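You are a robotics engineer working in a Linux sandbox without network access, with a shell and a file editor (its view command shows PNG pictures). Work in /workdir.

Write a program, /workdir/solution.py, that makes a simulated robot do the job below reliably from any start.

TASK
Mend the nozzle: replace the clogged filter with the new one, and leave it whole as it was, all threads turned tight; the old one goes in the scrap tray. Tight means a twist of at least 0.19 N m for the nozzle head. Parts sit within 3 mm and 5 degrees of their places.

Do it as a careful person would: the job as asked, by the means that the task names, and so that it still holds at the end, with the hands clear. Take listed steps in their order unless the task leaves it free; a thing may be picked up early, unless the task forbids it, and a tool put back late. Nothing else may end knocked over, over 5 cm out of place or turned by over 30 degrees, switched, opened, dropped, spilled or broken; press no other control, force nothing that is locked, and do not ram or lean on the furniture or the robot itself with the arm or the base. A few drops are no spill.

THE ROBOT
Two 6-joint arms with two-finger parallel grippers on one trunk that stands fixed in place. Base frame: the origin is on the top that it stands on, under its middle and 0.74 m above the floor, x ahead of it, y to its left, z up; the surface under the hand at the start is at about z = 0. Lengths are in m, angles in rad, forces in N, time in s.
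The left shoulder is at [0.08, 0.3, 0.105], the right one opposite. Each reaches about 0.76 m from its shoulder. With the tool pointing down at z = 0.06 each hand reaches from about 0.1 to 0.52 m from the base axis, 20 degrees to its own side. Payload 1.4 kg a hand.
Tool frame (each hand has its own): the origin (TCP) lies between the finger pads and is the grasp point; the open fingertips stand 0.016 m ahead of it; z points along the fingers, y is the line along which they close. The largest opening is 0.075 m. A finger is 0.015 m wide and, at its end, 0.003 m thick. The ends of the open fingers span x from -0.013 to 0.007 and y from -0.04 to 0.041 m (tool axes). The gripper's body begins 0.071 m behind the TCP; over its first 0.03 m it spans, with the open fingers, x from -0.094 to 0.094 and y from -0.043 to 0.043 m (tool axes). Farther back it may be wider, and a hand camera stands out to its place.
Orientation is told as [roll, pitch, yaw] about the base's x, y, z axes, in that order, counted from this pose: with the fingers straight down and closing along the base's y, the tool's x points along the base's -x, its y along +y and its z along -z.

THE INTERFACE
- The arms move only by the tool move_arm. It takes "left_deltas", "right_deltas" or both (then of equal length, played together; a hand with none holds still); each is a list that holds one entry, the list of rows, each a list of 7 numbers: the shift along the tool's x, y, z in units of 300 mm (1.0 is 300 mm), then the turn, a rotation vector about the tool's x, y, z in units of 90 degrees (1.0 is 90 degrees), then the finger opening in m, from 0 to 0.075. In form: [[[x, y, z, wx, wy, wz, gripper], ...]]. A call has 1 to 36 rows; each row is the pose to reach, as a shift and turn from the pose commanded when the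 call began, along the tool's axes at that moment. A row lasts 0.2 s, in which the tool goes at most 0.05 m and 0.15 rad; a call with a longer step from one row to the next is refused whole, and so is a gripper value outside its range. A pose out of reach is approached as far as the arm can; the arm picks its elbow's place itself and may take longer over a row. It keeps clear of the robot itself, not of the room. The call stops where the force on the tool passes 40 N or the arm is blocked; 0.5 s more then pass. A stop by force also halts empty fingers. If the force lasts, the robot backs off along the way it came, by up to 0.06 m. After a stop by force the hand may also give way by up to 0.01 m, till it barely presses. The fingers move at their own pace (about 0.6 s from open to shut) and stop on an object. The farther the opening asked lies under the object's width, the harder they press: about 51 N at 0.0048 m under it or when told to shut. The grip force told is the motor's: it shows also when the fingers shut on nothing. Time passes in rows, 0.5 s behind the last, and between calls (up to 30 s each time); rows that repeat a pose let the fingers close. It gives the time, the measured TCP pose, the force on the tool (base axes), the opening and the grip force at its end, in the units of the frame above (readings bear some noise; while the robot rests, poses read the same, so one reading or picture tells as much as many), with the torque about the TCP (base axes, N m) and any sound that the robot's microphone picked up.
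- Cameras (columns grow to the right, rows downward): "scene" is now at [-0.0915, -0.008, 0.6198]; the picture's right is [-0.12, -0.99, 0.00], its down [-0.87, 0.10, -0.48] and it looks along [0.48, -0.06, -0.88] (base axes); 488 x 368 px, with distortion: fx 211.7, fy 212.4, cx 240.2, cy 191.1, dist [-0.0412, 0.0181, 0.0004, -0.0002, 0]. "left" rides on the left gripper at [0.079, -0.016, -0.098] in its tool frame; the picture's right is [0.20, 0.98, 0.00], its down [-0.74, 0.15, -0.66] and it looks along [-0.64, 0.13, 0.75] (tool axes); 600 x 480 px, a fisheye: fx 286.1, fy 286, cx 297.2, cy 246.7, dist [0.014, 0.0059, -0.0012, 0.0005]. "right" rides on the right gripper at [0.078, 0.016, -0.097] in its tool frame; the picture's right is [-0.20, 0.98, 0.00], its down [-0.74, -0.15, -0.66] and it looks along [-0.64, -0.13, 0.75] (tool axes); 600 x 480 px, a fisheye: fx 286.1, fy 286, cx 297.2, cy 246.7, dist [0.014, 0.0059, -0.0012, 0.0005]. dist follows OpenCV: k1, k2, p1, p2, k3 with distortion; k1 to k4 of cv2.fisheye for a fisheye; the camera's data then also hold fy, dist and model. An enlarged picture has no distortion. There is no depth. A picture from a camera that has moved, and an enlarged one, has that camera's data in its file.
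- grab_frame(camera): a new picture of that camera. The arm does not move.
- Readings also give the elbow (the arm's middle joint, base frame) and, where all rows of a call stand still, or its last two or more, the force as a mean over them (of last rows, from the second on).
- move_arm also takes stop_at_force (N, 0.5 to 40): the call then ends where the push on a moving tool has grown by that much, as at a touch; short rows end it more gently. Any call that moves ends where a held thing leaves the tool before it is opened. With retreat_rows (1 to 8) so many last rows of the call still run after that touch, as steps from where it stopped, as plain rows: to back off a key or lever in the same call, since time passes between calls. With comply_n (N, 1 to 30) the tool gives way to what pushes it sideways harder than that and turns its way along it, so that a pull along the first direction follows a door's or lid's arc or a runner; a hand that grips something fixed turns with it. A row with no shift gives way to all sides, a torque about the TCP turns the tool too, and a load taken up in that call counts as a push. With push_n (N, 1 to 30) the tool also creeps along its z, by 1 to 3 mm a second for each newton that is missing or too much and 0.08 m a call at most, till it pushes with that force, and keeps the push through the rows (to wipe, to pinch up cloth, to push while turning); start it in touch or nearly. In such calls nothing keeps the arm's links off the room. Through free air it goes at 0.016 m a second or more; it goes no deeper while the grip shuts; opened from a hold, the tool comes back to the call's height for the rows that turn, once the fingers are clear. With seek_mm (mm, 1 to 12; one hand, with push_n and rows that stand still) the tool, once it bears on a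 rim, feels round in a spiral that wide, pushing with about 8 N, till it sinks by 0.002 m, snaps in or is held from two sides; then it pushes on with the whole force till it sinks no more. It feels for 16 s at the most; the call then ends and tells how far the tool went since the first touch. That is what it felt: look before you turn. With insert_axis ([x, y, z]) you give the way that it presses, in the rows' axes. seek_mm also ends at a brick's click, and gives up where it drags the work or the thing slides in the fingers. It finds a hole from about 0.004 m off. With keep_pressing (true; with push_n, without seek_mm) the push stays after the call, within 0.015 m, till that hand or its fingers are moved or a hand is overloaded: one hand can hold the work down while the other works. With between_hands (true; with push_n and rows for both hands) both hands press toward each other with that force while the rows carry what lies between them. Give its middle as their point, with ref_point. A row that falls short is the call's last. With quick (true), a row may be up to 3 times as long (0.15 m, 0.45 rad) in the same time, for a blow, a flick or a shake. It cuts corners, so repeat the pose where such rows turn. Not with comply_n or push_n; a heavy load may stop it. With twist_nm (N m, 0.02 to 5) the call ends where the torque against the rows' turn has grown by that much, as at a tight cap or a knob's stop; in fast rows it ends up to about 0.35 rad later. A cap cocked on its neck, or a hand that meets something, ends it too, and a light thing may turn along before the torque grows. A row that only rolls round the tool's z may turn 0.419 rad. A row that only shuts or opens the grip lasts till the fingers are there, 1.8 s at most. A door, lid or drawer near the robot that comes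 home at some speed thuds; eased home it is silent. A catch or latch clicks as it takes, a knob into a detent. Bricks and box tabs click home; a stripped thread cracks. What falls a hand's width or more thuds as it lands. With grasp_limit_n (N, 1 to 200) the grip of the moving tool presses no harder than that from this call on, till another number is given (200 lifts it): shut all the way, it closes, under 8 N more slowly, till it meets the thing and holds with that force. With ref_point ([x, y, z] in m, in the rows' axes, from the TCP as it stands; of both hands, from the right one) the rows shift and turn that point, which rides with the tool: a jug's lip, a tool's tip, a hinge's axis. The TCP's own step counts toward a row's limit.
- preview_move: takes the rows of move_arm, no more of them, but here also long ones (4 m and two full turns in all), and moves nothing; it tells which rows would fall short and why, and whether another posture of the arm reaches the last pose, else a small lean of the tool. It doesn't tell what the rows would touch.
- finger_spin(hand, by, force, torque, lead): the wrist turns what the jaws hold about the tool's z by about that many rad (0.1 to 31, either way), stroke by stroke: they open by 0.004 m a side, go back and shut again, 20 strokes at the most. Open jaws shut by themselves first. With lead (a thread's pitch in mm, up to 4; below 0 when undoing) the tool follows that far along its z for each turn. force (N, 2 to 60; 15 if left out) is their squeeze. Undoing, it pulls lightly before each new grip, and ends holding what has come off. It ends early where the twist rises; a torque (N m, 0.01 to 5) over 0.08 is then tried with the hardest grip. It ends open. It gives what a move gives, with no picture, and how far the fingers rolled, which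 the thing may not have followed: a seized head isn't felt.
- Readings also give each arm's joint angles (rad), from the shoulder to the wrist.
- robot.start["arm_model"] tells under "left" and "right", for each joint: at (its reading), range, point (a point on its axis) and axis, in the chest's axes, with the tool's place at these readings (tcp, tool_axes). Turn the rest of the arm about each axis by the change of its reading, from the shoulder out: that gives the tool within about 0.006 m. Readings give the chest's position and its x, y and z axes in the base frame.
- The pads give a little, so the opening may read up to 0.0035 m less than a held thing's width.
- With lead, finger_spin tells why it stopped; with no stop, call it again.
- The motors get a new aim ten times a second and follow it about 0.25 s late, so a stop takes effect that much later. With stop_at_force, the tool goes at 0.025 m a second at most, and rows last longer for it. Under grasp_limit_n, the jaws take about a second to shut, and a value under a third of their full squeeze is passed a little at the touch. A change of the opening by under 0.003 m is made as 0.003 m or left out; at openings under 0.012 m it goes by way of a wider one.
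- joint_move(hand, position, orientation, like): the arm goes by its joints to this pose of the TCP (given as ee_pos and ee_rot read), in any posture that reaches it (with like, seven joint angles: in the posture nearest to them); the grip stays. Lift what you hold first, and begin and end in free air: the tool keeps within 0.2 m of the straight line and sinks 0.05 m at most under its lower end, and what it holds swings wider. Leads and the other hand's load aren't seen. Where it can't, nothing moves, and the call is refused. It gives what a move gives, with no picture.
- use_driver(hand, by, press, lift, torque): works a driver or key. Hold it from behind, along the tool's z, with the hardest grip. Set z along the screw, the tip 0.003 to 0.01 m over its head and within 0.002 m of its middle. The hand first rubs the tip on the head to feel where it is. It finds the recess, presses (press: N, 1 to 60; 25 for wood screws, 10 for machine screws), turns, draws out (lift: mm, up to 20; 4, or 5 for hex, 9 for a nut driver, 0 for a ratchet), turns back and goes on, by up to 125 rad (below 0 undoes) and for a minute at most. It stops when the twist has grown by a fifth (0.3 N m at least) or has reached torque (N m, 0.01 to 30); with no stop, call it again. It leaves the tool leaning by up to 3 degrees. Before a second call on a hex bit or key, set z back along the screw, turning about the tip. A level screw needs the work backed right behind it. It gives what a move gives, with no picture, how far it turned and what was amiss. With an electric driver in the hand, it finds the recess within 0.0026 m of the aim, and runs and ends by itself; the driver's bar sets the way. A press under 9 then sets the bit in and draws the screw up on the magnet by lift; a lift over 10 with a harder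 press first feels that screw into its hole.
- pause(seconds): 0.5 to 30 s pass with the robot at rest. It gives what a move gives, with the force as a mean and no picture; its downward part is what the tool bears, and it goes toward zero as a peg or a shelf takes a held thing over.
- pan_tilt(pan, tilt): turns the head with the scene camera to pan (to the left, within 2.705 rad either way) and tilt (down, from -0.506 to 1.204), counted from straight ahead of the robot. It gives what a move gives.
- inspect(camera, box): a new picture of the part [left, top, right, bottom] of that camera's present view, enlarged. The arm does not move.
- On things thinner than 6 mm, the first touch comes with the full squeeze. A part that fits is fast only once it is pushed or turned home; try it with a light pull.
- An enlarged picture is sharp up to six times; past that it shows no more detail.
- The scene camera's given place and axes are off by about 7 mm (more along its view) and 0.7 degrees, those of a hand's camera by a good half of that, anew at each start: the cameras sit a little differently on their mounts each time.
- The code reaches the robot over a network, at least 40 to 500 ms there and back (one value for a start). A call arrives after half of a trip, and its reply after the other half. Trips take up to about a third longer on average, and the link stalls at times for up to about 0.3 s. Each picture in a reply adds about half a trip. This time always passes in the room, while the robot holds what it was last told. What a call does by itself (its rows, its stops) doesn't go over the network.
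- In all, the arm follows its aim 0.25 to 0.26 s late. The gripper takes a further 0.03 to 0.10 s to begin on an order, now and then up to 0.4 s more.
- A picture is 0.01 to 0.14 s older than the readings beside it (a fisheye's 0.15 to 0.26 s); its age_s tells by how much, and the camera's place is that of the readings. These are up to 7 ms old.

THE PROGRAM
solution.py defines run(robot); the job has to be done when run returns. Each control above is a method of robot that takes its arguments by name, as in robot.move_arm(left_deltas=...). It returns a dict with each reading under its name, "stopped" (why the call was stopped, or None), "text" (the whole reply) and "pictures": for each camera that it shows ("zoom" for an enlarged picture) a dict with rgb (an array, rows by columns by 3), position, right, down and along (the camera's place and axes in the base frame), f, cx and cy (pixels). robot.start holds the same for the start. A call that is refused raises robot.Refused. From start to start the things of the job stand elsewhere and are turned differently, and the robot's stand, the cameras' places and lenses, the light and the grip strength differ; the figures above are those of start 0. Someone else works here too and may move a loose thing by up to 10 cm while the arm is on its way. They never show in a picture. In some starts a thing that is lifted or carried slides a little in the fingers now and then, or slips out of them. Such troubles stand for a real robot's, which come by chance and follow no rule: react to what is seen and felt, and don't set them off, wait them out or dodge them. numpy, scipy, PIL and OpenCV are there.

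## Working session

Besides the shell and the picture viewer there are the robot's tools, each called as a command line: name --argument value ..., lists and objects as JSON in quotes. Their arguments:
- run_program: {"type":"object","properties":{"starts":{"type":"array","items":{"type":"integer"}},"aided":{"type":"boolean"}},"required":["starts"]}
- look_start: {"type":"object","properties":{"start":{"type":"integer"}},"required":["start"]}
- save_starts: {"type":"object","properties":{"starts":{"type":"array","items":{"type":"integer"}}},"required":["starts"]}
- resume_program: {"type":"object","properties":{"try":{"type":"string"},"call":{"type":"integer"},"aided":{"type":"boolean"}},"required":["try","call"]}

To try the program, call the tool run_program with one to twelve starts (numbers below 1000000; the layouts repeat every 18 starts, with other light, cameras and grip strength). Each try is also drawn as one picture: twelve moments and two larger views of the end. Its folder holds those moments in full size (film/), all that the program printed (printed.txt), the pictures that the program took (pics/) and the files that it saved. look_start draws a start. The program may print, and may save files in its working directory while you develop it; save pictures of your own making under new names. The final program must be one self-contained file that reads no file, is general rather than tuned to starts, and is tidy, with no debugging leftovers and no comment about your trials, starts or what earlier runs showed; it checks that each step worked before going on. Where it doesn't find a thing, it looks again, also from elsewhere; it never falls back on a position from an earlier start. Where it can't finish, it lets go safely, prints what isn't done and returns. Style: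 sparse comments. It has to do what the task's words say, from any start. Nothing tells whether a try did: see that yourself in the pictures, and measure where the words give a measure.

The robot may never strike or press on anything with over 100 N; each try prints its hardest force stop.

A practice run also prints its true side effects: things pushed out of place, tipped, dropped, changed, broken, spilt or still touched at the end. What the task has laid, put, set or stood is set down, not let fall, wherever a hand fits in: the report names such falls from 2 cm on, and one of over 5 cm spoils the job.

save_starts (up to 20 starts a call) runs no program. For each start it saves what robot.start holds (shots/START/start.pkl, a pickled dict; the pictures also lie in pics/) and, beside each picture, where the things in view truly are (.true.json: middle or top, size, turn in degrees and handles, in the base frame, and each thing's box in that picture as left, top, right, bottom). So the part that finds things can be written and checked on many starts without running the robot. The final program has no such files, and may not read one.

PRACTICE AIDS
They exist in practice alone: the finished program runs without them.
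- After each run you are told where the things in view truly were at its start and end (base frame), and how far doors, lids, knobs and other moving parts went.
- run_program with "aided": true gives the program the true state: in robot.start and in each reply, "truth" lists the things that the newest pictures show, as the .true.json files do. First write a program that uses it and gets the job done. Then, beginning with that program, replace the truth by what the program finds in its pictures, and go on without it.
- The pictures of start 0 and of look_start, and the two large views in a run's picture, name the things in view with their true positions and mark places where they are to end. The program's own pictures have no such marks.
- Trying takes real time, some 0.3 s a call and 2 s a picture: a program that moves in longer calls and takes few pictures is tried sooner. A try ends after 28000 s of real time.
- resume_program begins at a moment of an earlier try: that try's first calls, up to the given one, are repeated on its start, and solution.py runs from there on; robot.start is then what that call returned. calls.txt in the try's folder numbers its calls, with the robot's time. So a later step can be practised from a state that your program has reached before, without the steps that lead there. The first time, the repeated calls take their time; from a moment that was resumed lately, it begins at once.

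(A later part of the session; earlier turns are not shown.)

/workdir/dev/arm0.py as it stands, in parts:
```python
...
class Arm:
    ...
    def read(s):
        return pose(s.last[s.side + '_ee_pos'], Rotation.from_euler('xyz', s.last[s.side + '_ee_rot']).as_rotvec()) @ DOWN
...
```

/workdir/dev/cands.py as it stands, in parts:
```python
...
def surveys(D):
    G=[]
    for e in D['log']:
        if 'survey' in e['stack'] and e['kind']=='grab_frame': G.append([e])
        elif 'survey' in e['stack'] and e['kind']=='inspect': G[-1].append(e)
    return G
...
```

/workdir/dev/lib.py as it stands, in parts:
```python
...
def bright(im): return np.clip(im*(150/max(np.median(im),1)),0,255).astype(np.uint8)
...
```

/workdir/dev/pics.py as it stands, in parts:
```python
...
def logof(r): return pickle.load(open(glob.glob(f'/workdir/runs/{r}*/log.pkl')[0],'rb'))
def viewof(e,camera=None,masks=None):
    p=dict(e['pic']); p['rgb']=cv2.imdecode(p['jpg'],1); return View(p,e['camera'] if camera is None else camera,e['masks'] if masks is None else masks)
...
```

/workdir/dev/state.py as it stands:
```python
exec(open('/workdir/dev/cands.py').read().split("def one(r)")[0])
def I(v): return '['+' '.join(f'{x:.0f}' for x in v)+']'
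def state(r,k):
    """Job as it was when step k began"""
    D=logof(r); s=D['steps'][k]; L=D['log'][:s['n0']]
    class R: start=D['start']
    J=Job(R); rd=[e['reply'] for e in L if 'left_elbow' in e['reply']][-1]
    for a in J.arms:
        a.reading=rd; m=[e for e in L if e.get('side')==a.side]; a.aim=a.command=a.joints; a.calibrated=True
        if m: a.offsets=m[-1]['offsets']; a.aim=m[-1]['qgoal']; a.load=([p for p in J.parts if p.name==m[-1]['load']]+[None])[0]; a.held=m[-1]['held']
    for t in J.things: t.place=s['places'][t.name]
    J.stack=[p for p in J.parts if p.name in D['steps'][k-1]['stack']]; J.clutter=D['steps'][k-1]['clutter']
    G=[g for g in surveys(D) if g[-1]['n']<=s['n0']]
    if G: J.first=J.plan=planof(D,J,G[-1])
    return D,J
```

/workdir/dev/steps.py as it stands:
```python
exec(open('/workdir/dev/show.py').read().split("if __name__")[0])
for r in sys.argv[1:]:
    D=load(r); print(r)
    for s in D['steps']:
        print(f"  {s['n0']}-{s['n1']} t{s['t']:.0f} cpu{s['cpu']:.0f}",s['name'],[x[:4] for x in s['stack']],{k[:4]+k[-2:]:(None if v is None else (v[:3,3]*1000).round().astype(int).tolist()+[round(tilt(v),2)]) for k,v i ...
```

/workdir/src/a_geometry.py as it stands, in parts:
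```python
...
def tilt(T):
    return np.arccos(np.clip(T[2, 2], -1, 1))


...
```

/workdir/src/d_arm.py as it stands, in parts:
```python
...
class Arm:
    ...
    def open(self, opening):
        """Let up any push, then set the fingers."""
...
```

run_program --starts '[60,61,62,63,64,65,66,67,68,69,70,71]' --aided true

```text
start 60: the program ran to its end; ended at 4630 s after 1445 calls; force stops 0; side effects: filter block was pushed out of place; picture: runs/028_start60/film.png
truly, at the start (base frame, m): filter middle [0.285, 0.307, 0.025], turned -101.0 degrees; heater band middle [0.269, 0.205, 0.084], turned -90.0 degrees; nozzle head middle [0.265, 0.205, 0.107], turned -90.0 degrees; scrap tray top [0.18, -0.047, 0.004], turned -108.0 degrees; nozzle leaflet middle [0.496, 0.324, 0.133], turned -88.0 degrees; cup rail middle [0.35, -0.37, 0.032], turned -90.0 degrees; cup rail middle [0.28, -0.37, 0.032], turned -90.0 degrees; thumb nut middle [0.21, -0.335, 0.008], turned -90.0 degrees; thumb nut middle [0.21, -0.405, 0.008], turned -90.0 degrees; filter block middle [0.235, 0.065, 0.009], turned -90.0 degrees; gripper leaflet middle [0.589, -0.565, 0.133], turned -90.0 degrees; scrap tray middle [0.18, -0.047, 0.015], turned -108.0 degrees
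truly, at the end (base frame, m): filter middle [0.265, 0.205, 0.079], turned -132.0 degrees; heater band middle [0.158, 0.399, 0.023], turned 129.0 degrees; nozzle head middle [0.265, 0.205, 0.107], turned -22.0 degrees; clogged filter middle [0.177, -0.053, 0.029], turned 77.0 degrees; scrap tray top [0.18, -0.047, 0.004], turned -108.0 degrees; thumb nut middle [0.21, -0.405, 0.008], turned -90.0 degrees; cup rail middle [0.28, -0.37, 0.032], turned -90.0 degrees; thumb nut middle [0.21, -0.335, 0.008], turned -90.0 degrees; filter block middle [0.286, 0.362, 0.009], turned 81.0 degrees; cup rail middle [0.35, -0.37, 0.032], turned -90.0 degrees; nozzle leaflet middle [0.55, 0.308, 0.133], turned -81.0 degrees; peg board middle [0.34, -0.77, 0.008], turned -90.0 degrees; gripper leaflet middle [0.589, -0.565, 0.133], turned -90.0 degrees; scrap tray middle [0.18, -0.047, 0.015], turned -108.0 degrees
RELAYTrouble: the left arm did not get there: stopped in row 5 (left hand): the held thing left the tool; the commanded pose is now the measured one.
  at 255 scrap
Trouble: the clogged filter slipped from the fingers.
  at 634 scrap
Trouble: the clogged filter slipped from the fingers.
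  at 687 scrap
Trouble: the left arm did not get there: out of reach.
  at 710 scrap
Trouble: the clogged filter cannot be brought to its place as it is held.
  at 727 scrap
Trouble: the heater band slipped from the fingers.
  at 959 mount heater band
Trouble: the fingers missed the heater band.
  at 1046 mount heater band
Trouble: the fingers missed the heater band.
  at 1125 mount heater band
Trouble: the fingers missed the heater band.
  at 1202 mount heater band
Trouble: the heater band cannot be brought to its place as it is held.
  at 1323 mount heater band
Trouble: the fingers missed the heater band.
  at 1349 mount heater band
Not done: the heater band is not back as it was.
calls 1445 cpu 2701 MB 374

start 61: the program ran to its end; ended at 940 s after 278 calls; force stops 0; side effects: clogged filter was dropped, not set down; picture: runs/028_start61/film.png
truly, at the start (base frame, m): filter middle [0.291, -0.094, 0.025], turned -38.0 degrees; heater band middle [0.219, 0.005, 0.084], turned -90.0 degrees; nozzle head middle [0.215, 0.005, 0.107], turned -90.0 degrees; scrap tray top [0.313, -0.271, 0.004], turned -95.0 degrees; scrap tray middle [0.313, -0.271, 0.015], turned -95.0 degrees; nozzle leaflet middle [0.522, -0.089, 0.133], turned -97.0 degrees; filter block middle [0.185, -0.135, 0.009], turned -90.0 degrees; cup rail middle [0.3, -0.57, 0.032], turned -90.0 degrees; cup rail middle [0.23, -0.57, 0.032], turned -90.0 degrees; thumb nut middle [0.16, -0.535, 0.008], turned -90.0 degrees; thumb nut middle [0.16, -0.605, 0.008], turned -90.0 degrees
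truly, at the end (base frame, m): filter middle [0.291, -0.094, 0.025], turned -38.0 degrees; heater band middle [0.241, 0.18, 0.022], turned -74.0 degrees; nozzle head middle [0.407, 0.034, 0.02], turned 77.0 degrees; clogged filter middle [0.028, -0.049, 0.01], turned 116.0 degrees; scrap tray top [0.313, -0.271, 0.004], turned -95.0 degrees; thumb nut middle [0.16, -0.535, 0.008], turned -90.0 degrees; cup rail middle [0.23, -0.57, 0.032], turned -90.0 degrees; filter block middle [0.185, -0.135, 0.009], turned -90.0 degrees; cup rail middle [0.3, -0.57, 0.032], turned -90.0 degrees; thumb nut middle [0.16, -0.605, 0.008], turned -90.0 degrees; scrap tray middle [0.313, -0.271, 0.015], turned -95.0 degrees; nozzle leaflet middle [0.53, -0.056, 0.133], turned -91.0 degrees
Trouble: the heater band slipped from the fingers.
  at 75 park heater band
DROP 162 nozzle head [265  60 118]
Trouble: the nozzle head slipped from the fingers.
  at 164 park nozzle head
DROP 202 clogged filter [232 -46 138]
Trouble: the clogged filter slipped from the fingers.
  at 204 scrap
Trouble: no hand can take the clogged filter.
  at 250 scrap
n run
    Job(robot).mend()
    ~~~~~~~~~~~~~~~^^
  File "solution.py", line 1564, in mend
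    if not self.attempt(*step):
           ~~~~~~~~~~~~^^^^^^^
  File "solution.py", line 1679, in _ad
    return _at2(s, step, *a)
  File "solution.py", line 1624, in _at
    ok = _attempt(s, step, *a)
  File "solution.py", line 1552, in attempt
    step(*arguments)
    ~~~~^^^^^^^^^^^^
  File "solution.py", line 1122, in find
    if look(*arguments):
       ~~~~^^^^^^^^^^^^
  File "solution.py", line 1071, in find_at_nozzle
    return self.see(self.left, part, guesses, .025, doubt=True)
           ~~~~~~~~^^^^^^^^^^^^^^^^^^^^^^^^^^^^^^^^^^^^^^^^^^^^
  File "solution.py", line 1640, in _sv
    elif _PROOFS: best = [dict(best[0], T=_BEST[0][0], q=_BEST[0][1], solids=thing.model(apply(inv(_BEST[0][0]), e['camera'][:3, 3])))]
                               ~~~~^^^
IndexError: list index out of range

calls 278 cpu 542 MB 281

start 62: the program ran to its end; ended at 2424 s after 375 calls; force stops 0; side effects: none; picture: runs/028_start62/film.png
truly, at the start (base frame, m): filter middle [0.385, 0.08, 0.025], turned 63.0 degrees; heater band middle [0.319, 0.205, 0.084], turned -90.0 degrees; nozzle head middle [0.315, 0.205, 0.107], turned -90.0 degrees; scrap tray top [0.368, -0.088, 0.004], turned -102.0 degrees; cup rail middle [0.4, -0.37, 0.032], turned -90.0 degrees; cup rail middle [0.33, -0.37, 0.032], turned -90.0 degrees; thumb nut middle [0.26, -0.335, 0.008], turned -90.0 degrees; nozzle leaflet middle [0.579, 0.317, 0.133], turned -75.0 degrees; thumb nut middle [0.26, -0.405, 0.008], turned -90.0 degrees; scrap tray middle [0.368, -0.088, 0.015], turned -102.0 degrees; filter block middle [0.285, 0.065, 0.009], turned -90.0 degrees; gripper leaflet middle [0.639, -0.565, 0.133], turned -90.0 degrees
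truly, at the end (base frame, m): 
DROP 49 heater band [298 358  64]
Trouble: the heater band slipped from the fingers.
  at 51 park heater band
Trouble: the heater band is nowhere to be seen.
  at 225 find heater band
Trouble: the heater band is nowhere to be seen.
  at 374 find heater band
Not done: the clogged filter is not in the scrap tray.
Not done: the new filter is not in the nozzle.
Not done: the nozzle head is not screwed tight.
Not done: the heater band is not back as it was.
calls 375 cpu 1888 MB 325

start 63: the program ran to its end; ended at 2223 s after 1165 calls; force stops 0; side effects: none; picture: runs/028_start63/film.png
truly, at the start (base frame, m): filter middle [0.33, -0.039, 0.025], turned 96.0 degrees; heater band middle [0.319, 0.105, 0.084], turned -90.0 degrees; nozzle head middle [0.315, 0.105, 0.107], turned -90.0 degrees; scrap tray top [0.304, -0.201, 0.004], turned -55.0 degrees; scrap tray middle [0.304, -0.201, 0.015], turned -55.0 degrees; cup rail middle [0.4, -0.47, 0.032], turned -90.0 degrees; cup rail middle [0.33, -0.47, 0.032], turned -90.0 degrees; thumb nut middle [0.26, -0.435, 0.008], turned -90.0 degrees; thumb nut middle [0.26, -0.505, 0.008], turned -90.0 degrees; nozzle leaflet middle [0.587, 0.077, 0.133], turned -100.0 degrees; filter block middle [0.285, -0.035, 0.009], turned -90.0 degrees; gripper leaflet middle [0.639, -0.665, 0.133], turned -90.0 degrees
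truly, at the end (base frame, m): filter middle [0.33, -0.039, 0.025], turned 96.0 degrees; heater band middle [0.302, 0.26, 0.022], turned -66.0 degrees; nozzle head middle [0.408, 0.237, 0.033], turned -6.0 degrees; clogged filter middle [0.197, 0.031, 0.025], turned -139.0 degrees; scrap tray top [0.304, -0.201, 0.004], turned -55.0 degrees; thumb nut middle [0.26, -0.435, 0.008], turned -90.0 degrees; thumb nut middle [0.26, -0.505, 0.008], turned -90.0 degrees; cup rail middle [0.33, -0.47, 0.032], turned -90.0 degrees; cup rail middle [0.4, -0.47, 0.032], turned -90.0 degrees; scrap tray middle [0.304, -0.201, 0.015], turned -55.0 degrees; filter block middle [0.285, -0.035, 0.009], turned -90.0 degrees
DROP 52 heater band [302 260  17]
RELAYNot done: the clogged filter is not in the scrap tray.
Not done: the new filter is not in the nozzle.
Not done: the nozzle head is not screwed tight.
Not done: the heater band is not back as it was.
calls 1165 cpu 562 MB 227

start 64: the program ran to its end; ended at 1360 s after 593 calls; force stops 0; side effects: none; picture: runs/028_start64/film.png
truly, at the start (base frame, m): filter middle [0.312, 0.099, 0.025], turned 119.0 degrees; heater band middle [0.269, 0.205, 0.084], turned -90.0 degrees; nozzle head middle [0.265, 0.205, 0.107], turned -90.0 degrees; scrap tray top [0.369, -0.009, 0.004], turned -99.0 degrees; cup rail middle [0.35, -0.37, 0.032], turned -90.0 degrees; cup rail middle [0.28, -0.37, 0.032], turned -90.0 degrees; nozzle leaflet middle [0.556, 0.137, 0.133], turned -90.0 degrees; thumb nut middle [0.21, -0.335, 0.008], turned -90.0 degrees; thumb nut middle [0.21, -0.405, 0.008], turned -90.0 degrees; filter block middle [0.235, 0.065, 0.009], turned -90.0 degrees; scrap tray middle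 [0.369, -0.009, 0.015], turned -99.0 degrees; gripper leaflet middle [0.589, -0.565, 0.133], turned -90.0 degrees
truly, at the end (base frame, m): filter middle [0.265, 0.205, 0.079], turned 153.0 degrees; heater band middle [0.269, 0.205, 0.084], turned -89.0 degrees; nozzle head middle [0.265, 0.205, 0.107], turned -18.0 degrees; clogged filter middle [0.367, -0.007, 0.029], turned -116.0 degrees; scrap tray top [0.369, -0.009, 0.004], turned -99.0 degrees; thumb nut middle [0.21, -0.405, 0.008], turned -90.0 degrees; cup rail middle [0.28, -0.37, 0.032], turned -90.0 degrees; thumb nut middle [0.21, -0.335, 0.008], turned -90.0 degrees; cup rail middle [0.35, -0.37, 0.032], turned -90.0 degrees; parts block middle [0.215, -0.77, 0.009], turned -90.0 degrees; peg board middle [0.34, -0.77, 0.008], turned -90.0 degrees; gripper leaflet middle [0.589, -0.565, 0.133], turned -90.0 degrees; filter block middle [0.224, 0.051, 0.009], turned -96.0 degrees
DROP 54 heater band [299 365  92]
Trouble: the heater band slipped from the fingers.
  at 56 park heater band
Trouble: the left arm did not get there: stopped in row 5 (left hand): the held thing left the tool; the commanded pose is now the measured one.
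  at 190 mount new filter
Trouble: the new filter is not where it was.
  at 199 mount new filter
Trouble: the left arm did not get there: stopped in row 5 (left hand): the held thing left the tool; the commanded pose is now the measured one.
  at 231 mount new filter
Trouble: the left arm did not get there: stopped in row 5 (left hand): the held thing left the tool; the commanded pose is now the measured one.
  at 298 mount new filter
Trouble: the new filter is not where it was.
  at 307 mount new filter
calls 593 cpu 419 MB 285

start 65: the program ran to its end; ended at 1135 s after 585 calls; force stops 0; side effects: none; picture: runs/028_start65/film.png
truly, at the start (base frame, m): filter middle [0.471, 0.146, 0.025], turned -70.0 degrees; heater band middle [0.319, 0.155, 0.084], turned -90.0 degrees; nozzle head middle [0.315, 0.155, 0.107], turned -90.0 degrees; scrap tray top [0.381, -0.146, 0.004], turned -64.0 degrees; cup rail middle [0.4, -0.42, 0.032], turned -90.0 degrees; cup rail middle [0.33, -0.42, 0.032], turned -90.0 degrees; scrap tray middle [0.381, -0.146, 0.015], turned -64.0 degrees; thumb nut middle [0.26, -0.385, 0.008], turned -90.0 degrees; thumb nut middle [0.26, -0.455, 0.008], turned -90.0 degrees; nozzle leaflet middle [0.612, 0.062, 0.133], turned -92.0 degrees; filter block middle [0.285, 0.015, 0.009], turned -90.0 degrees; gripper leaflet middle [0.639, -0.615, 0.133], turned -90.0 degrees
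truly, at the end (base frame, m): filter middle [0.471, 0.147, 0.025], turned -70.0 degrees; heater band middle [0.309, 0.31, 0.022], turned -56.0 degrees; nozzle head middle [0.418, 0.277, 0.033], turned 2.0 degrees; clogged filter middle [0.383, -0.144, 0.014], turned 115.0 degrees; scrap tray top [0.381, -0.146, 0.004], turned -64.0 degrees; thumb nut middle [0.26, -0.455, 0.008], turned -90.0 degrees; thumb nut middle [0.26, -0.385, 0.008], turned -90.0 degrees; cup rail middle [0.33, -0.42, 0.032], turned -90.0 degrees; filter block middle [0.285, 0.015, 0.009], turned -90.0 degrees; cup rail middle [0.4, -0.42, 0.032], turned -90.0 degrees; nozzle leaflet middle [0.612, 0.062, 0.133], turned -92.0 degrees; scrap tray middle [0.381, -0.146, 0.015], turned -64.0 degrees; parts block middle [0.265, -0.82, 0.009], turned -90.0 degrees
RELAYTrouble: the left arm did not get there: stopped in row 5 (left hand): the held thing left the tool; the commanded pose is now the measured one.
  at 310 scrap
Trouble: the clogged filter slipped from the fingers.
  at 467 scrap
DROP 543 new filter [468 154  43]
Trouble: the new filter slipped from the fingers.
  at 545 mount new filter
n run
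    Job(robot).mend()
    ~~~~~~~~~~~~~~~^^
  File "solution.py", line 1564, in mend
    if not self.attempt(*step):
           ~~~~~~~~~~~~^^^^^^^
  File "solution.py", line 1679, in _ad
    return _at2(s, step, *a)
  File "solution.py", line 1624, in _at
    ok = _attempt(s, step, *a)
  File "solution.py", line 1552, in attempt
    step(*arguments)
    ~~~~^^^^^^^^^^^^
  File "solution.py", line 1122, in find
    if look(*arguments):
       ~~~~^^^^^^^^^^^^
  File "solution.py", line 1071, in find_at_nozzle
    return self.see(self.left, part, guesses, .025, doubt=True)
           ~~~~~~~~^^^^^^^^^^^^^^^^^^^^^^^^^^^^^^^^^^^^^^^^^^^^
  File "solution.py", line 1640, in _sv
    elif _PROOFS: best = [dict(best[0], T=_BEST[0][0], q=_BEST[0][1], solids=thing.model(apply(inv(_BEST[0][0]), e['camera'][:3, 3])))]
                               ~~~~^^^
IndexError: list index out of range

calls 585 cpu 406 MB 292

start 66: the program ran to its end; ended at 9902 s after 1982 calls; force stops 0; side effects: none; picture: runs/028_start66/film.png
truly, at the start (base frame, m): filter middle [0.398, -0.043, 0.025], turned 153.0 degrees; heater band middle [0.319, 0.105, 0.084], turned -90.0 degrees; nozzle head middle [0.315, 0.105, 0.107], turned -90.0 degrees; scrap tray top [0.402, -0.153, 0.004], turned -66.0 degrees; scrap tray middle [0.402, -0.153, 0.015], turned -66.0 degrees; cup rail middle [0.4, -0.47, 0.032], turned -90.0 degrees; cup rail middle [0.33, -0.47, 0.032], turned -90.0 degrees; thumb nut middle [0.26, -0.435, 0.008], turned -90.0 degrees; thumb nut middle [0.26, -0.505, 0.008], turned -90.0 degrees; filter block middle [0.285, -0.035, 0.009], turned -90.0 degrees; nozzle leaflet middle [0.614, -0.012, 0.133], turned -89.0 degrees; gripper leaflet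 middle [0.639, -0.665, 0.133], turned -90.0 degrees
truly, at the end (base frame, m): 
Trouble: the hand does not get round the new filter.
  at 174 mount new filter
DROP 224 new filter [364  26 108]
Trouble: the new filter slipped from the fingers.
  at 226 mount new filter
DROP 392 nozzle head [301 107 129]
Trouble: the nozzle head slipped from the fingers.
  at 394 mount nozzle head
DROP 621 heater band [318 182 152]
Trouble: the heater band slipped from the fingers.
  at 623 mount heater band
Trouble: the heater band is nowhere to be seen.
  at 815 find heater band
Trouble: the fingers missed the heater band.
  at 931 mount heater band
Trouble: the fingers missed the heater band.
  at 1116 mount heater band
Trouble: the heater band is nowhere to be seen.
  at 1297 find heater band
Trouble: the fingers missed the heater band.
  at 1418 mount heater band
Trouble: the fingers missed the heater band.
  at 1501 mount heater band
Trouble: the heater band is nowhere to be seen.
  at 1682 find heater band
Trouble: the fingers missed the heater band.
  at 1798 mount heater band
Trouble: the heater band is nowhere to be seen.
  at 1981 find heater band
Not done: the heater band is not back as it was.
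calls 1982 cpu 7101 MB 381

start 67: the program ran to its end; ended at 1000 s after 486 calls; force stops 0; side effects: none; picture: runs/028_start67/film.png
truly, at the start (base frame, m): filter middle [0.403, 0.03, 0.025], turned -163.0 degrees; heater band middle [0.319, 0.105, 0.084], turned -90.0 degrees; nozzle head middle [0.315, 0.105, 0.107], turned -90.0 degrees; scrap tray top [0.257, -0.193, 0.004], turned -113.0 degrees; cup rail middle [0.4, -0.47, 0.032], turned -90.0 degrees; scrap tray middle [0.257, -0.193, 0.015], turned -113.0 degrees; cup rail middle [0.33, -0.47, 0.032], turned -90.0 degrees; nozzle leaflet middle [0.589, 0.181, 0.133], turned -81.0 degrees; thumb nut middle [0.26, -0.435, 0.008], turned -90.0 degrees; thumb nut middle [0.26, -0.505, 0.008], turned -90.0 degrees; filter block middle [0.285, -0.035, 0.009], turned -90.0 degrees; gripper leaflet middle [0.639, -0.665, 0.133], turned -90.0 degrees
truly, at the end (base frame, m): filter middle [0.315, 0.105, 0.079], turned -166.0 degrees; heater band middle [0.318, 0.105, 0.084], turned -90.0 degrees; nozzle head middle [0.315, 0.105, 0.107], turned -24.0 degrees; clogged filter middle [0.254, -0.189, 0.029], turned -130.0 degrees; scrap tray top [0.257, -0.193, 0.004], turned -113.0 degrees; thumb nut middle [0.26, -0.435, 0.008], turned -90.0 degrees; thumb nut middle [0.26, -0.505, 0.008], turned -90.0 degrees; cup rail middle [0.33, -0.47, 0.032], turned -90.0 degrees; cup rail middle [0.4, -0.47, 0.032], turned -90.0 degrees; scrap tray middle [0.257, -0.193, 0.015], turned -113.0 degrees; filter block middle [0.285, -0.035, 0.009], turned -90.0 degrees
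DROP 51 heater band [296 254  21]
Trouble: the heater band is not where it was.
  at 70 park heater band
DROP 411 heater band [297 239 118]
Trouble: the heater band slipped from the fingers.
  at 413 mount heater band
calls 486 cpu 299 MB 281

start 68: the program ran to its end; ended at 977 s after 466 calls; force stops 0; side effects: none; picture: runs/028_start68/film.png
truly, at the start (base frame, m): filter middle [0.231, -0.092, 0.025], turned -16.0 degrees; heater band middle [0.319, 0.105, 0.084], turned -90.0 degrees; nozzle head middle [0.315, 0.105, 0.107], turned -90.0 degrees; scrap tray top [0.395, -0.11, 0.004], turned -81.0 degrees; cup rail middle [0.4, -0.47, 0.032], turned -90.0 degrees; cup rail middle [0.33, -0.47, 0.032], turned -90.0 degrees; scrap tray middle [0.395, -0.11, 0.015], turned -81.0 degrees; thumb nut middle [0.26, -0.435, 0.008], turned -90.0 degrees; thumb nut middle [0.26, -0.505, 0.008], turned -90.0 degrees; nozzle leaflet middle [0.602, 0.078, 0.133], turned -93.0 degrees; filter block middle [0.285, -0.035, 0.009], turned -90.0 degrees; gripper leaflet middle [0.639, -0.665, 0.133], turned -90.0 degrees
truly, at the end (base frame, m): heater band middle [0.319, 0.105, 0.084], turned -90.0 degrees; nozzle head middle [0.315, 0.105, 0.107], turned -30.0 degrees; clogged filter middle [0.39, -0.104, 0.029], turned -88.0 degrees; scrap tray top [0.395, -0.11, 0.004], turned -81.0 degrees; thumb nut middle [0.26, -0.435, 0.008], turned -90.0 degrees; thumb nut middle [0.26, -0.505, 0.008], turned -90.0 degrees; cup rail middle [0.33, -0.47, 0.032], turned -90.0 degrees; cup rail middle [0.4, -0.47, 0.032], turned -90.0 degrees; scrap tray middle [0.395, -0.11, 0.015], turned -81.0 degrees; filter block middle [0.285, -0.035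, 0.009], turned -90.0 degrees
DROP 389 heater band [296 264  38]
Trouble: the heater band slipped from the fingers.
  at 391 mount heater band
calls 466 cpu 261 MB 252

start 69: the program ran to its end; ended at 1067 s after 486 calls; force stops 0; side effects: none; picture: runs/028_start69/film.png
truly, at the start (base frame, m): filter middle [0.291, 0.103, 0.025], turned 100.0 degrees; heater band middle [0.319, 0.205, 0.084], turned -90.0 degrees; nozzle head middle [0.315, 0.205, 0.107], turned -90.0 degrees; scrap tray top [0.411, 0.036, 0.004], turned -153.0 degrees; cup rail middle [0.4, -0.37, 0.032], turned -90.0 degrees; cup rail middle [0.33, -0.37, 0.032], turned -90.0 degrees; thumb nut middle [0.26, -0.335, 0.008], turned -90.0 degrees; thumb nut middle [0.26, -0.405, 0.008], turned -90.0 degrees; filter block middle [0.285, 0.065, 0.009], turned -90.0 degrees; scrap tray middle [0.411, 0.036, 0.015], turned -153.0 degrees; nozzle leaflet middle [0.623, 0.101, 0.133], turned -88.0 degrees; gripper leaflet middle [0.639, -0.565, 0.133], turned -90.0 degrees
truly, at the end (base frame, m): filter middle [0.315, 0.205, 0.079], turned 115.0 degrees; heater band middle [0.319, 0.205, 0.084], turned -89.0 degrees; nozzle head middle [0.315, 0.205, 0.107], turned -38.0 degrees; clogged filter middle [0.412, 0.037, 0.014], turned -138.0 degrees; scrap tray top [0.411, 0.036, 0.004], turned -153.0 degrees; thumb nut middle [0.26, -0.405, 0.008], turned -90.0 degrees; thumb nut middle [0.26, -0.335, 0.008], turned -90.0 degrees; cup rail middle [0.33, -0.37, 0.032], turned -90.0 degrees; cup rail middle [0.4, -0.37, 0.032], turned -90.0 degrees; parts block middle [0.265, -0.77, 0.009], turned -90.0 degrees; filter block middle [0.285, 0.065, 0.009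], turned -90.0 degrees; peg board middle [0.39, -0.77, 0.008], turned -90.0 degrees
RELAYDROP 166 clogged filter [222 -16  43]
Trouble: the clogged filter slipped from the fingers.
  at 168 scrap
DROP 399 heater band [290 366  55]
Trouble: the heater band slipped from the fingers.
  at 401 mount heater band
calls 486 cpu 326 MB 285

start 70: the program ran to its end; ended at 1211 s after 560 calls; force stops 0; side effects: none; picture: runs/028_start70/film.png
truly, at the start (base frame, m): filter middle [0.09, -0.022, 0.025], turned 158.0 degrees; heater band middle [0.269, 0.055, 0.084], turned -90.0 degrees; nozzle head middle [0.265, 0.055, 0.107], turned -90.0 degrees; scrap tray top [0.211, -0.19, 0.004], turned -95.0 degrees; scrap tray middle [0.211, -0.19, 0.015], turned -95.0 degrees; nozzle leaflet middle [0.52, 0.153, 0.133], turned -80.0 degrees; cup rail middle [0.35, -0.52, 0.032], turned -90.0 degrees; cup rail middle [0.28, -0.52, 0.032], turned -90.0 degrees; filter block middle [0.235, -0.085, 0.009], turned -90.0 degrees; thumb nut middle [0.21, -0.485, 0.008], turned -90.0 degrees; thumb nut middle [0.21, -0.555, 0.008], turned -90.0 degrees
truly, at the end (base frame, m): heater band middle [0.269, 0.055, 0.084], turned -89.0 degrees; nozzle head middle [0.265, 0.055, 0.107], turned -21.0 degrees; clogged filter middle [0.209, -0.176, 0.029], turned -126.0 degrees; scrap tray top [0.211, -0.19, 0.004], turned -95.0 degrees; thumb nut middle [0.21, -0.485, 0.008], turned -90.0 degrees; cup rail middle [0.28, -0.52, 0.032], turned -90.0 degrees; thumb nut middle [0.21, -0.555, 0.008], turned -90.0 degrees; cup rail middle [0.35, -0.52, 0.032], turned -90.0 degrees; scrap tray middle [0.211, -0.19, 0.015], turned -95.0 degrees; filter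 block middle [0.235, -0.085, 0.009], turned -90.0 degrees; nozzle leaflet middle [0.52, 0.153, 0.133], turned -80.0 degrees
DROP 47 heater band [249  46 129]
Trouble: the heater band slipped from the fingers.
  at 49 park heater band
DROP 228 new filter [251  41  98]
Trouble: the new filter slipped from the fingers.
  at 230 mount new filter
calls 560 cpu 376 MB 276

start 71: the program ran to its end; ended at 1257 s after 537 calls; force stops 0; side effects: none; picture: runs/028_start71/film.png
truly, at the start (base frame, m): filter middle [0.378, 0.153, 0.025], turned -134.0 degrees; heater band middle [0.319, 0.105, 0.084], turned -90.0 degrees; nozzle head middle [0.315, 0.105, 0.107], turned -90.0 degrees; scrap tray top [0.391, -0.096, 0.004], turned 11.0 degrees; cup rail middle [0.4, -0.47, 0.032], turned -90.0 degrees; nozzle leaflet middle [0.598, 0.213, 0.133], turned -84.0 degrees; cup rail middle [0.33, -0.47, 0.032], turned -90.0 degrees; thumb nut middle [0.26, -0.435, 0.008], turned -90.0 degrees; scrap tray middle [0.391, -0.096, 0.015], turned 11.0 degrees; thumb nut middle [0.26, -0.505, 0.008], turned -90.0 degrees; filter block middle [0.285, -0.035, 0.009], turned -90.0 degrees; gripper leaflet middle [0.639, -0.665, 0.133], turned -90.0 degrees
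truly, at the end (base frame, m): filter middle [0.315, 0.105, 0.079], turned 179.0 degrees; heater band middle [0.319, 0.105, 0.084], turned -91.0 degrees; nozzle head middle [0.315, 0.105, 0.107], turned -26.0 degrees; clogged filter middle [0.391, -0.094, 0.029], turned -91.0 degrees; scrap tray top [0.391, -0.096, 0.004], turned 11.0 degrees; thumb nut middle [0.26, -0.435, 0.008], turned -90.0 degrees; thumb nut middle [0.26, -0.505, 0.008], turned -90.0 degrees; cup rail middle [0.33, -0.47, 0.032], turned -90.0 degrees; cup rail middle [0.4, -0.47, 0.032], turned -90.0 degrees; scrap tray middle [0.391, -0.096, 0.015], turned 11.0 degrees; filter block middle [0.285, -0.035, 0.009], turned -90.0 degrees
Trouble: the nozzle head is not where it was.
  at 228 mount nozzle head
DROP 408 heater band [292 262  49]
Trouble: the heater band slipped from the fingers.
  at 410 mount heater band
calls 537 cpu 364 MB 327
```

```bash
cd /workdir
ls -la runs/028*/log.pkl | awk '{printf "%s %dMB | ",substr($9,6,11),$5/1e6}'; echo; for r in 60 63 65; do python dev/steps.py 028_start$r | grep -v "rest\|withdraw" | sed "s/np.float64//g;s/'cloger': [^}]*, 'new er'//;s/'nozzle': [^}]*, 'nozzad'//;s/cpu[0-9]* //;s/\[[^0-9]*\] //;s/ -0.0[0-9]*//;s/ t[0-9]*//" | tail -n +7 | cut -c1-80 | tr -s ' \n' ' ' | cut -c1-1500; echo; done
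cat > /tmp/v.py <<'E'
exec(open('/workdir/dev/state.py').read())
for r in ('60','63','65','69'):
    D=logof('028_start'+r); o=[]
    for s in D['steps']:
        if s['name']=='scrap' and s['places']['clogged filter'] is not None:
            sides={e['side'][0] for e in D['log'][s['n0']:s['n1']] if e.get('load')}
            o.append(f"{s['n0']}{I(s['places']['clogged filter'][:3,3]*1e3)}{tilt(s['places']['clogged filter']):.1f}{''.join(sides)}")
    print(r,*o[:14])
ims=[]
for r,k in (('60',-1),('62',1),('66',-1)):
    D=logof('028_start'+r); ims.append(cv2.resize(bright(viewof(surveys(D)[k][0]).rgb),None,fx=1.05,fy=1.05))
    tr=[(e['n'],I(np.array(t['centre'])*1e3)) for e in D['log'] for t in e['reply'].get('truth',[]) if t['name']=='heater band' and 'centre' in t]
    print(r,[x for i,x in enumerate(tr) if i==0 or x[1]!=tr[i-1][1]][-4:],tr[-1][0])
cv2.imwrite('/workdir/m1.png',np.hstack(ims)[...,::-1])
E
OMP_NUM_THREADS=1 python /tmp/v.py
```

```text
028_start60 53MB | 028_start61 15MB | 028_start62 21MB | 028_start63 32MB | 028_start64 23MB | 028_start65 19MB | 028_start66 73MB | 028_start67 17MB | 028_start68 14MB | 028_start69 19MB | 028_start70 21MB | 028_start71 18MB | 
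 62-133 park nozzle head {: [278, 203, 74, (0.0)]} 133-158 scrap {} 158-180 scrap {} 180-202 scrap {} 202-224 scrap {} 224-247 scrap {} 247-255 scrap {} 258-283 scrap {} 283-305 scrap {} 305-327 scrap {} 327-349 scrap {} 349-371 scrap {} 371-394 scrap {} 394-416 scrap {} 416-441 scrap {} 441-463 scrap {} 463-485 scrap {} 485-507 scrap {} 507-529 scrap {} 529-551 scrap {} 551-573 scrap {} 573-596 scrap {} 596-620 scrap {} 620-634 scrap {} 637-657 find clogged filter {: [297, 307, -1, (0.01)]} 657-687 scrap {} 690-709 find clogged filter {: [297, 307, -1, (0.01)]} 709-710 scrap {} 711-727 scrap {} 742-776 scrap {} 776-820 mount new filter {: [297, 307, -1, (0.01)]} 820-859 mount nozzle head {: [356, 348, 1, (0.01)]} 859-942 tighten {} 942-959 mount heater band {'heatnd': [278, 407, 1, (0.01)]} 961-1027 find heater band {'heatnd': None} 1027-1046 mount heater band {'heatnd': [271, 39, 32, (1.55)]} 1049-1106 find heater band {'heatnd': None} 1106-1125 mount heater band {'heatnd': [281, 82, 32, (1.58)]} 1128-1185 find heater band {'heatnd': None} 1185-1202 mount heater band {'heatnd': [276, 83, 32, (1.58)]} 1205-1268 find heater band {'heatnd': None} 1268-1310 mount heater band {'heatnd': [276, 83, 33, (1.6)]} 1310-1323 mount heater band {'heatnd': [278, 355, 19, (1.45)]} 1340-1349 mount heater band {'heatnd': [294, 336, 22, (1.57)]} 1352-1444 find heater band {'heatnd': None} 1444-1444 let_go {} 1445-1445 let_go {} 

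 64-136 park nozzle head {: [312, 105, 74, (0.0)]} 136-165 scrap {} 165-187 scrap {} 187-209 scrap {} 209-237 scrap {} 237-266 scrap {} 266-289 scrap {} 289-311 scrap {} 311-333 scrap {} 333-356 scrap {} 356-378 scrap {} 378-400 scrap {} 400-423 scrap {} 423-445 scrap {} 445-468 scrap {} 468-492 scrap {} 492-515 scrap {} 515-539 scrap {} 539-568 scrap {} 568-590 scrap {} 590-612 scrap {} 612-640 scrap {} 640-662 scrap {} 662-685 scrap {} 685-707 scrap {} 707-729 scrap {} 729-758 scrap {} 758-782 scrap {} 782-805 scrap {} 805-826 scrap {} 826-848 scrap {} 848-870 scrap {} 870-893 scrap {} 893-916 scrap {} 916-938 scrap {} 938-961 scrap {} 961-985 scrap {} 985-1007 scrap {} 1007-1029 scrap {} 1029-1051 scrap {} 1051-1073 scrap {} 1073-1096 scrap {} 1096-1120 scrap {} 1120-1142 scrap {} 1142-1164 scrap {} 1164-1164 let_go {} 1165-1165 let_go {} 

 63-137 park nozzle head {: [312, 159, 74, (0.0)]} 137-169 scrap {} 169-191 scrap {} 191-213 scrap {} 213-235 scrap {} 235-258 scrap {} 258-280 scrap {} 280-302 scrap {} 302-310 scrap {} 313-336 scrap {} 336-357 scrap {} 357-386 scrap {} 386-408 scrap {} 408-430 scrap {} 430-453 scrap {} 453-467 scrap {} 470-490 find clogged filter {: [468, 152, 2, (0.01)]} 490-527 scrap {} 527-545 mount new filter {: [468, 152, 2, (0.01)]} 548-585 find new filter {: None} 

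60 133[277 204 54]0.0l 158[188 48 2]0.0l 180[188 46 2]0.0l 202[188 48 3]0.0l 224[189 48 1]0.0l 247[189 50 3]0.0 258[190 46 1]0.0l 283[190 49 2]0.0l 305[189 48 3]0.0l 327[188 48 4]0.0l 349[188 47 4]0.0l 371[189 49 3]0.0l 394[189 51 2]0.0l 416[190 50 3]0.0l
63 136[311 106 54]0.0l 165[192 31 1]0.0l 187[193 30 2]0.0l 209[195 31 2]0.0l 237[192 30 2]0.0l 266[190 29 3]0.0l 289[190 30 2]0.0l 311[191 29 3]0.0l 333[191 29 2]0.0l 356[194 32 2]0.0l 378[194 31 3]0.0l 400[194 30 3]0.0l 423[190 30 2]0.0l 445[190 28 2]0.0l
65 137[310 160 54]0.0l 169[178 34 3]0.0l 191[181 32 2]0.0l 213[179 35 2]0.0l 235[180 34 2]0.0l 258[181 36 2]0.0l 280[179 36 2]0.0l 302[180 35 2]0.0 313[179 35 2]0.0l 336[179 37 2]0.0l 357[182 37 2]0.0l 386[179 35 2]0.0l 408[179 35 2]0.0l 430[181 35 2]0.0l
69 151[312 210 53]0.0l 191[262 -9 10]1.6r
60 [(56, '[267 409 22]'), (956, '[265 408 49]'), (957, '[265 409 77]'), (959, '[158 399 23]')] 1445
62 [(1, '[319 205 84]'), (46, '[319 206 110]'), (47, '[317 205 170]'), (49, '[284 362 87]')] 49
66 [(57, '[324 266 22]'), (58, '[324 265 22]'), (59, '[324 266 22]'), (60, '[324 265 22]')] 510
```

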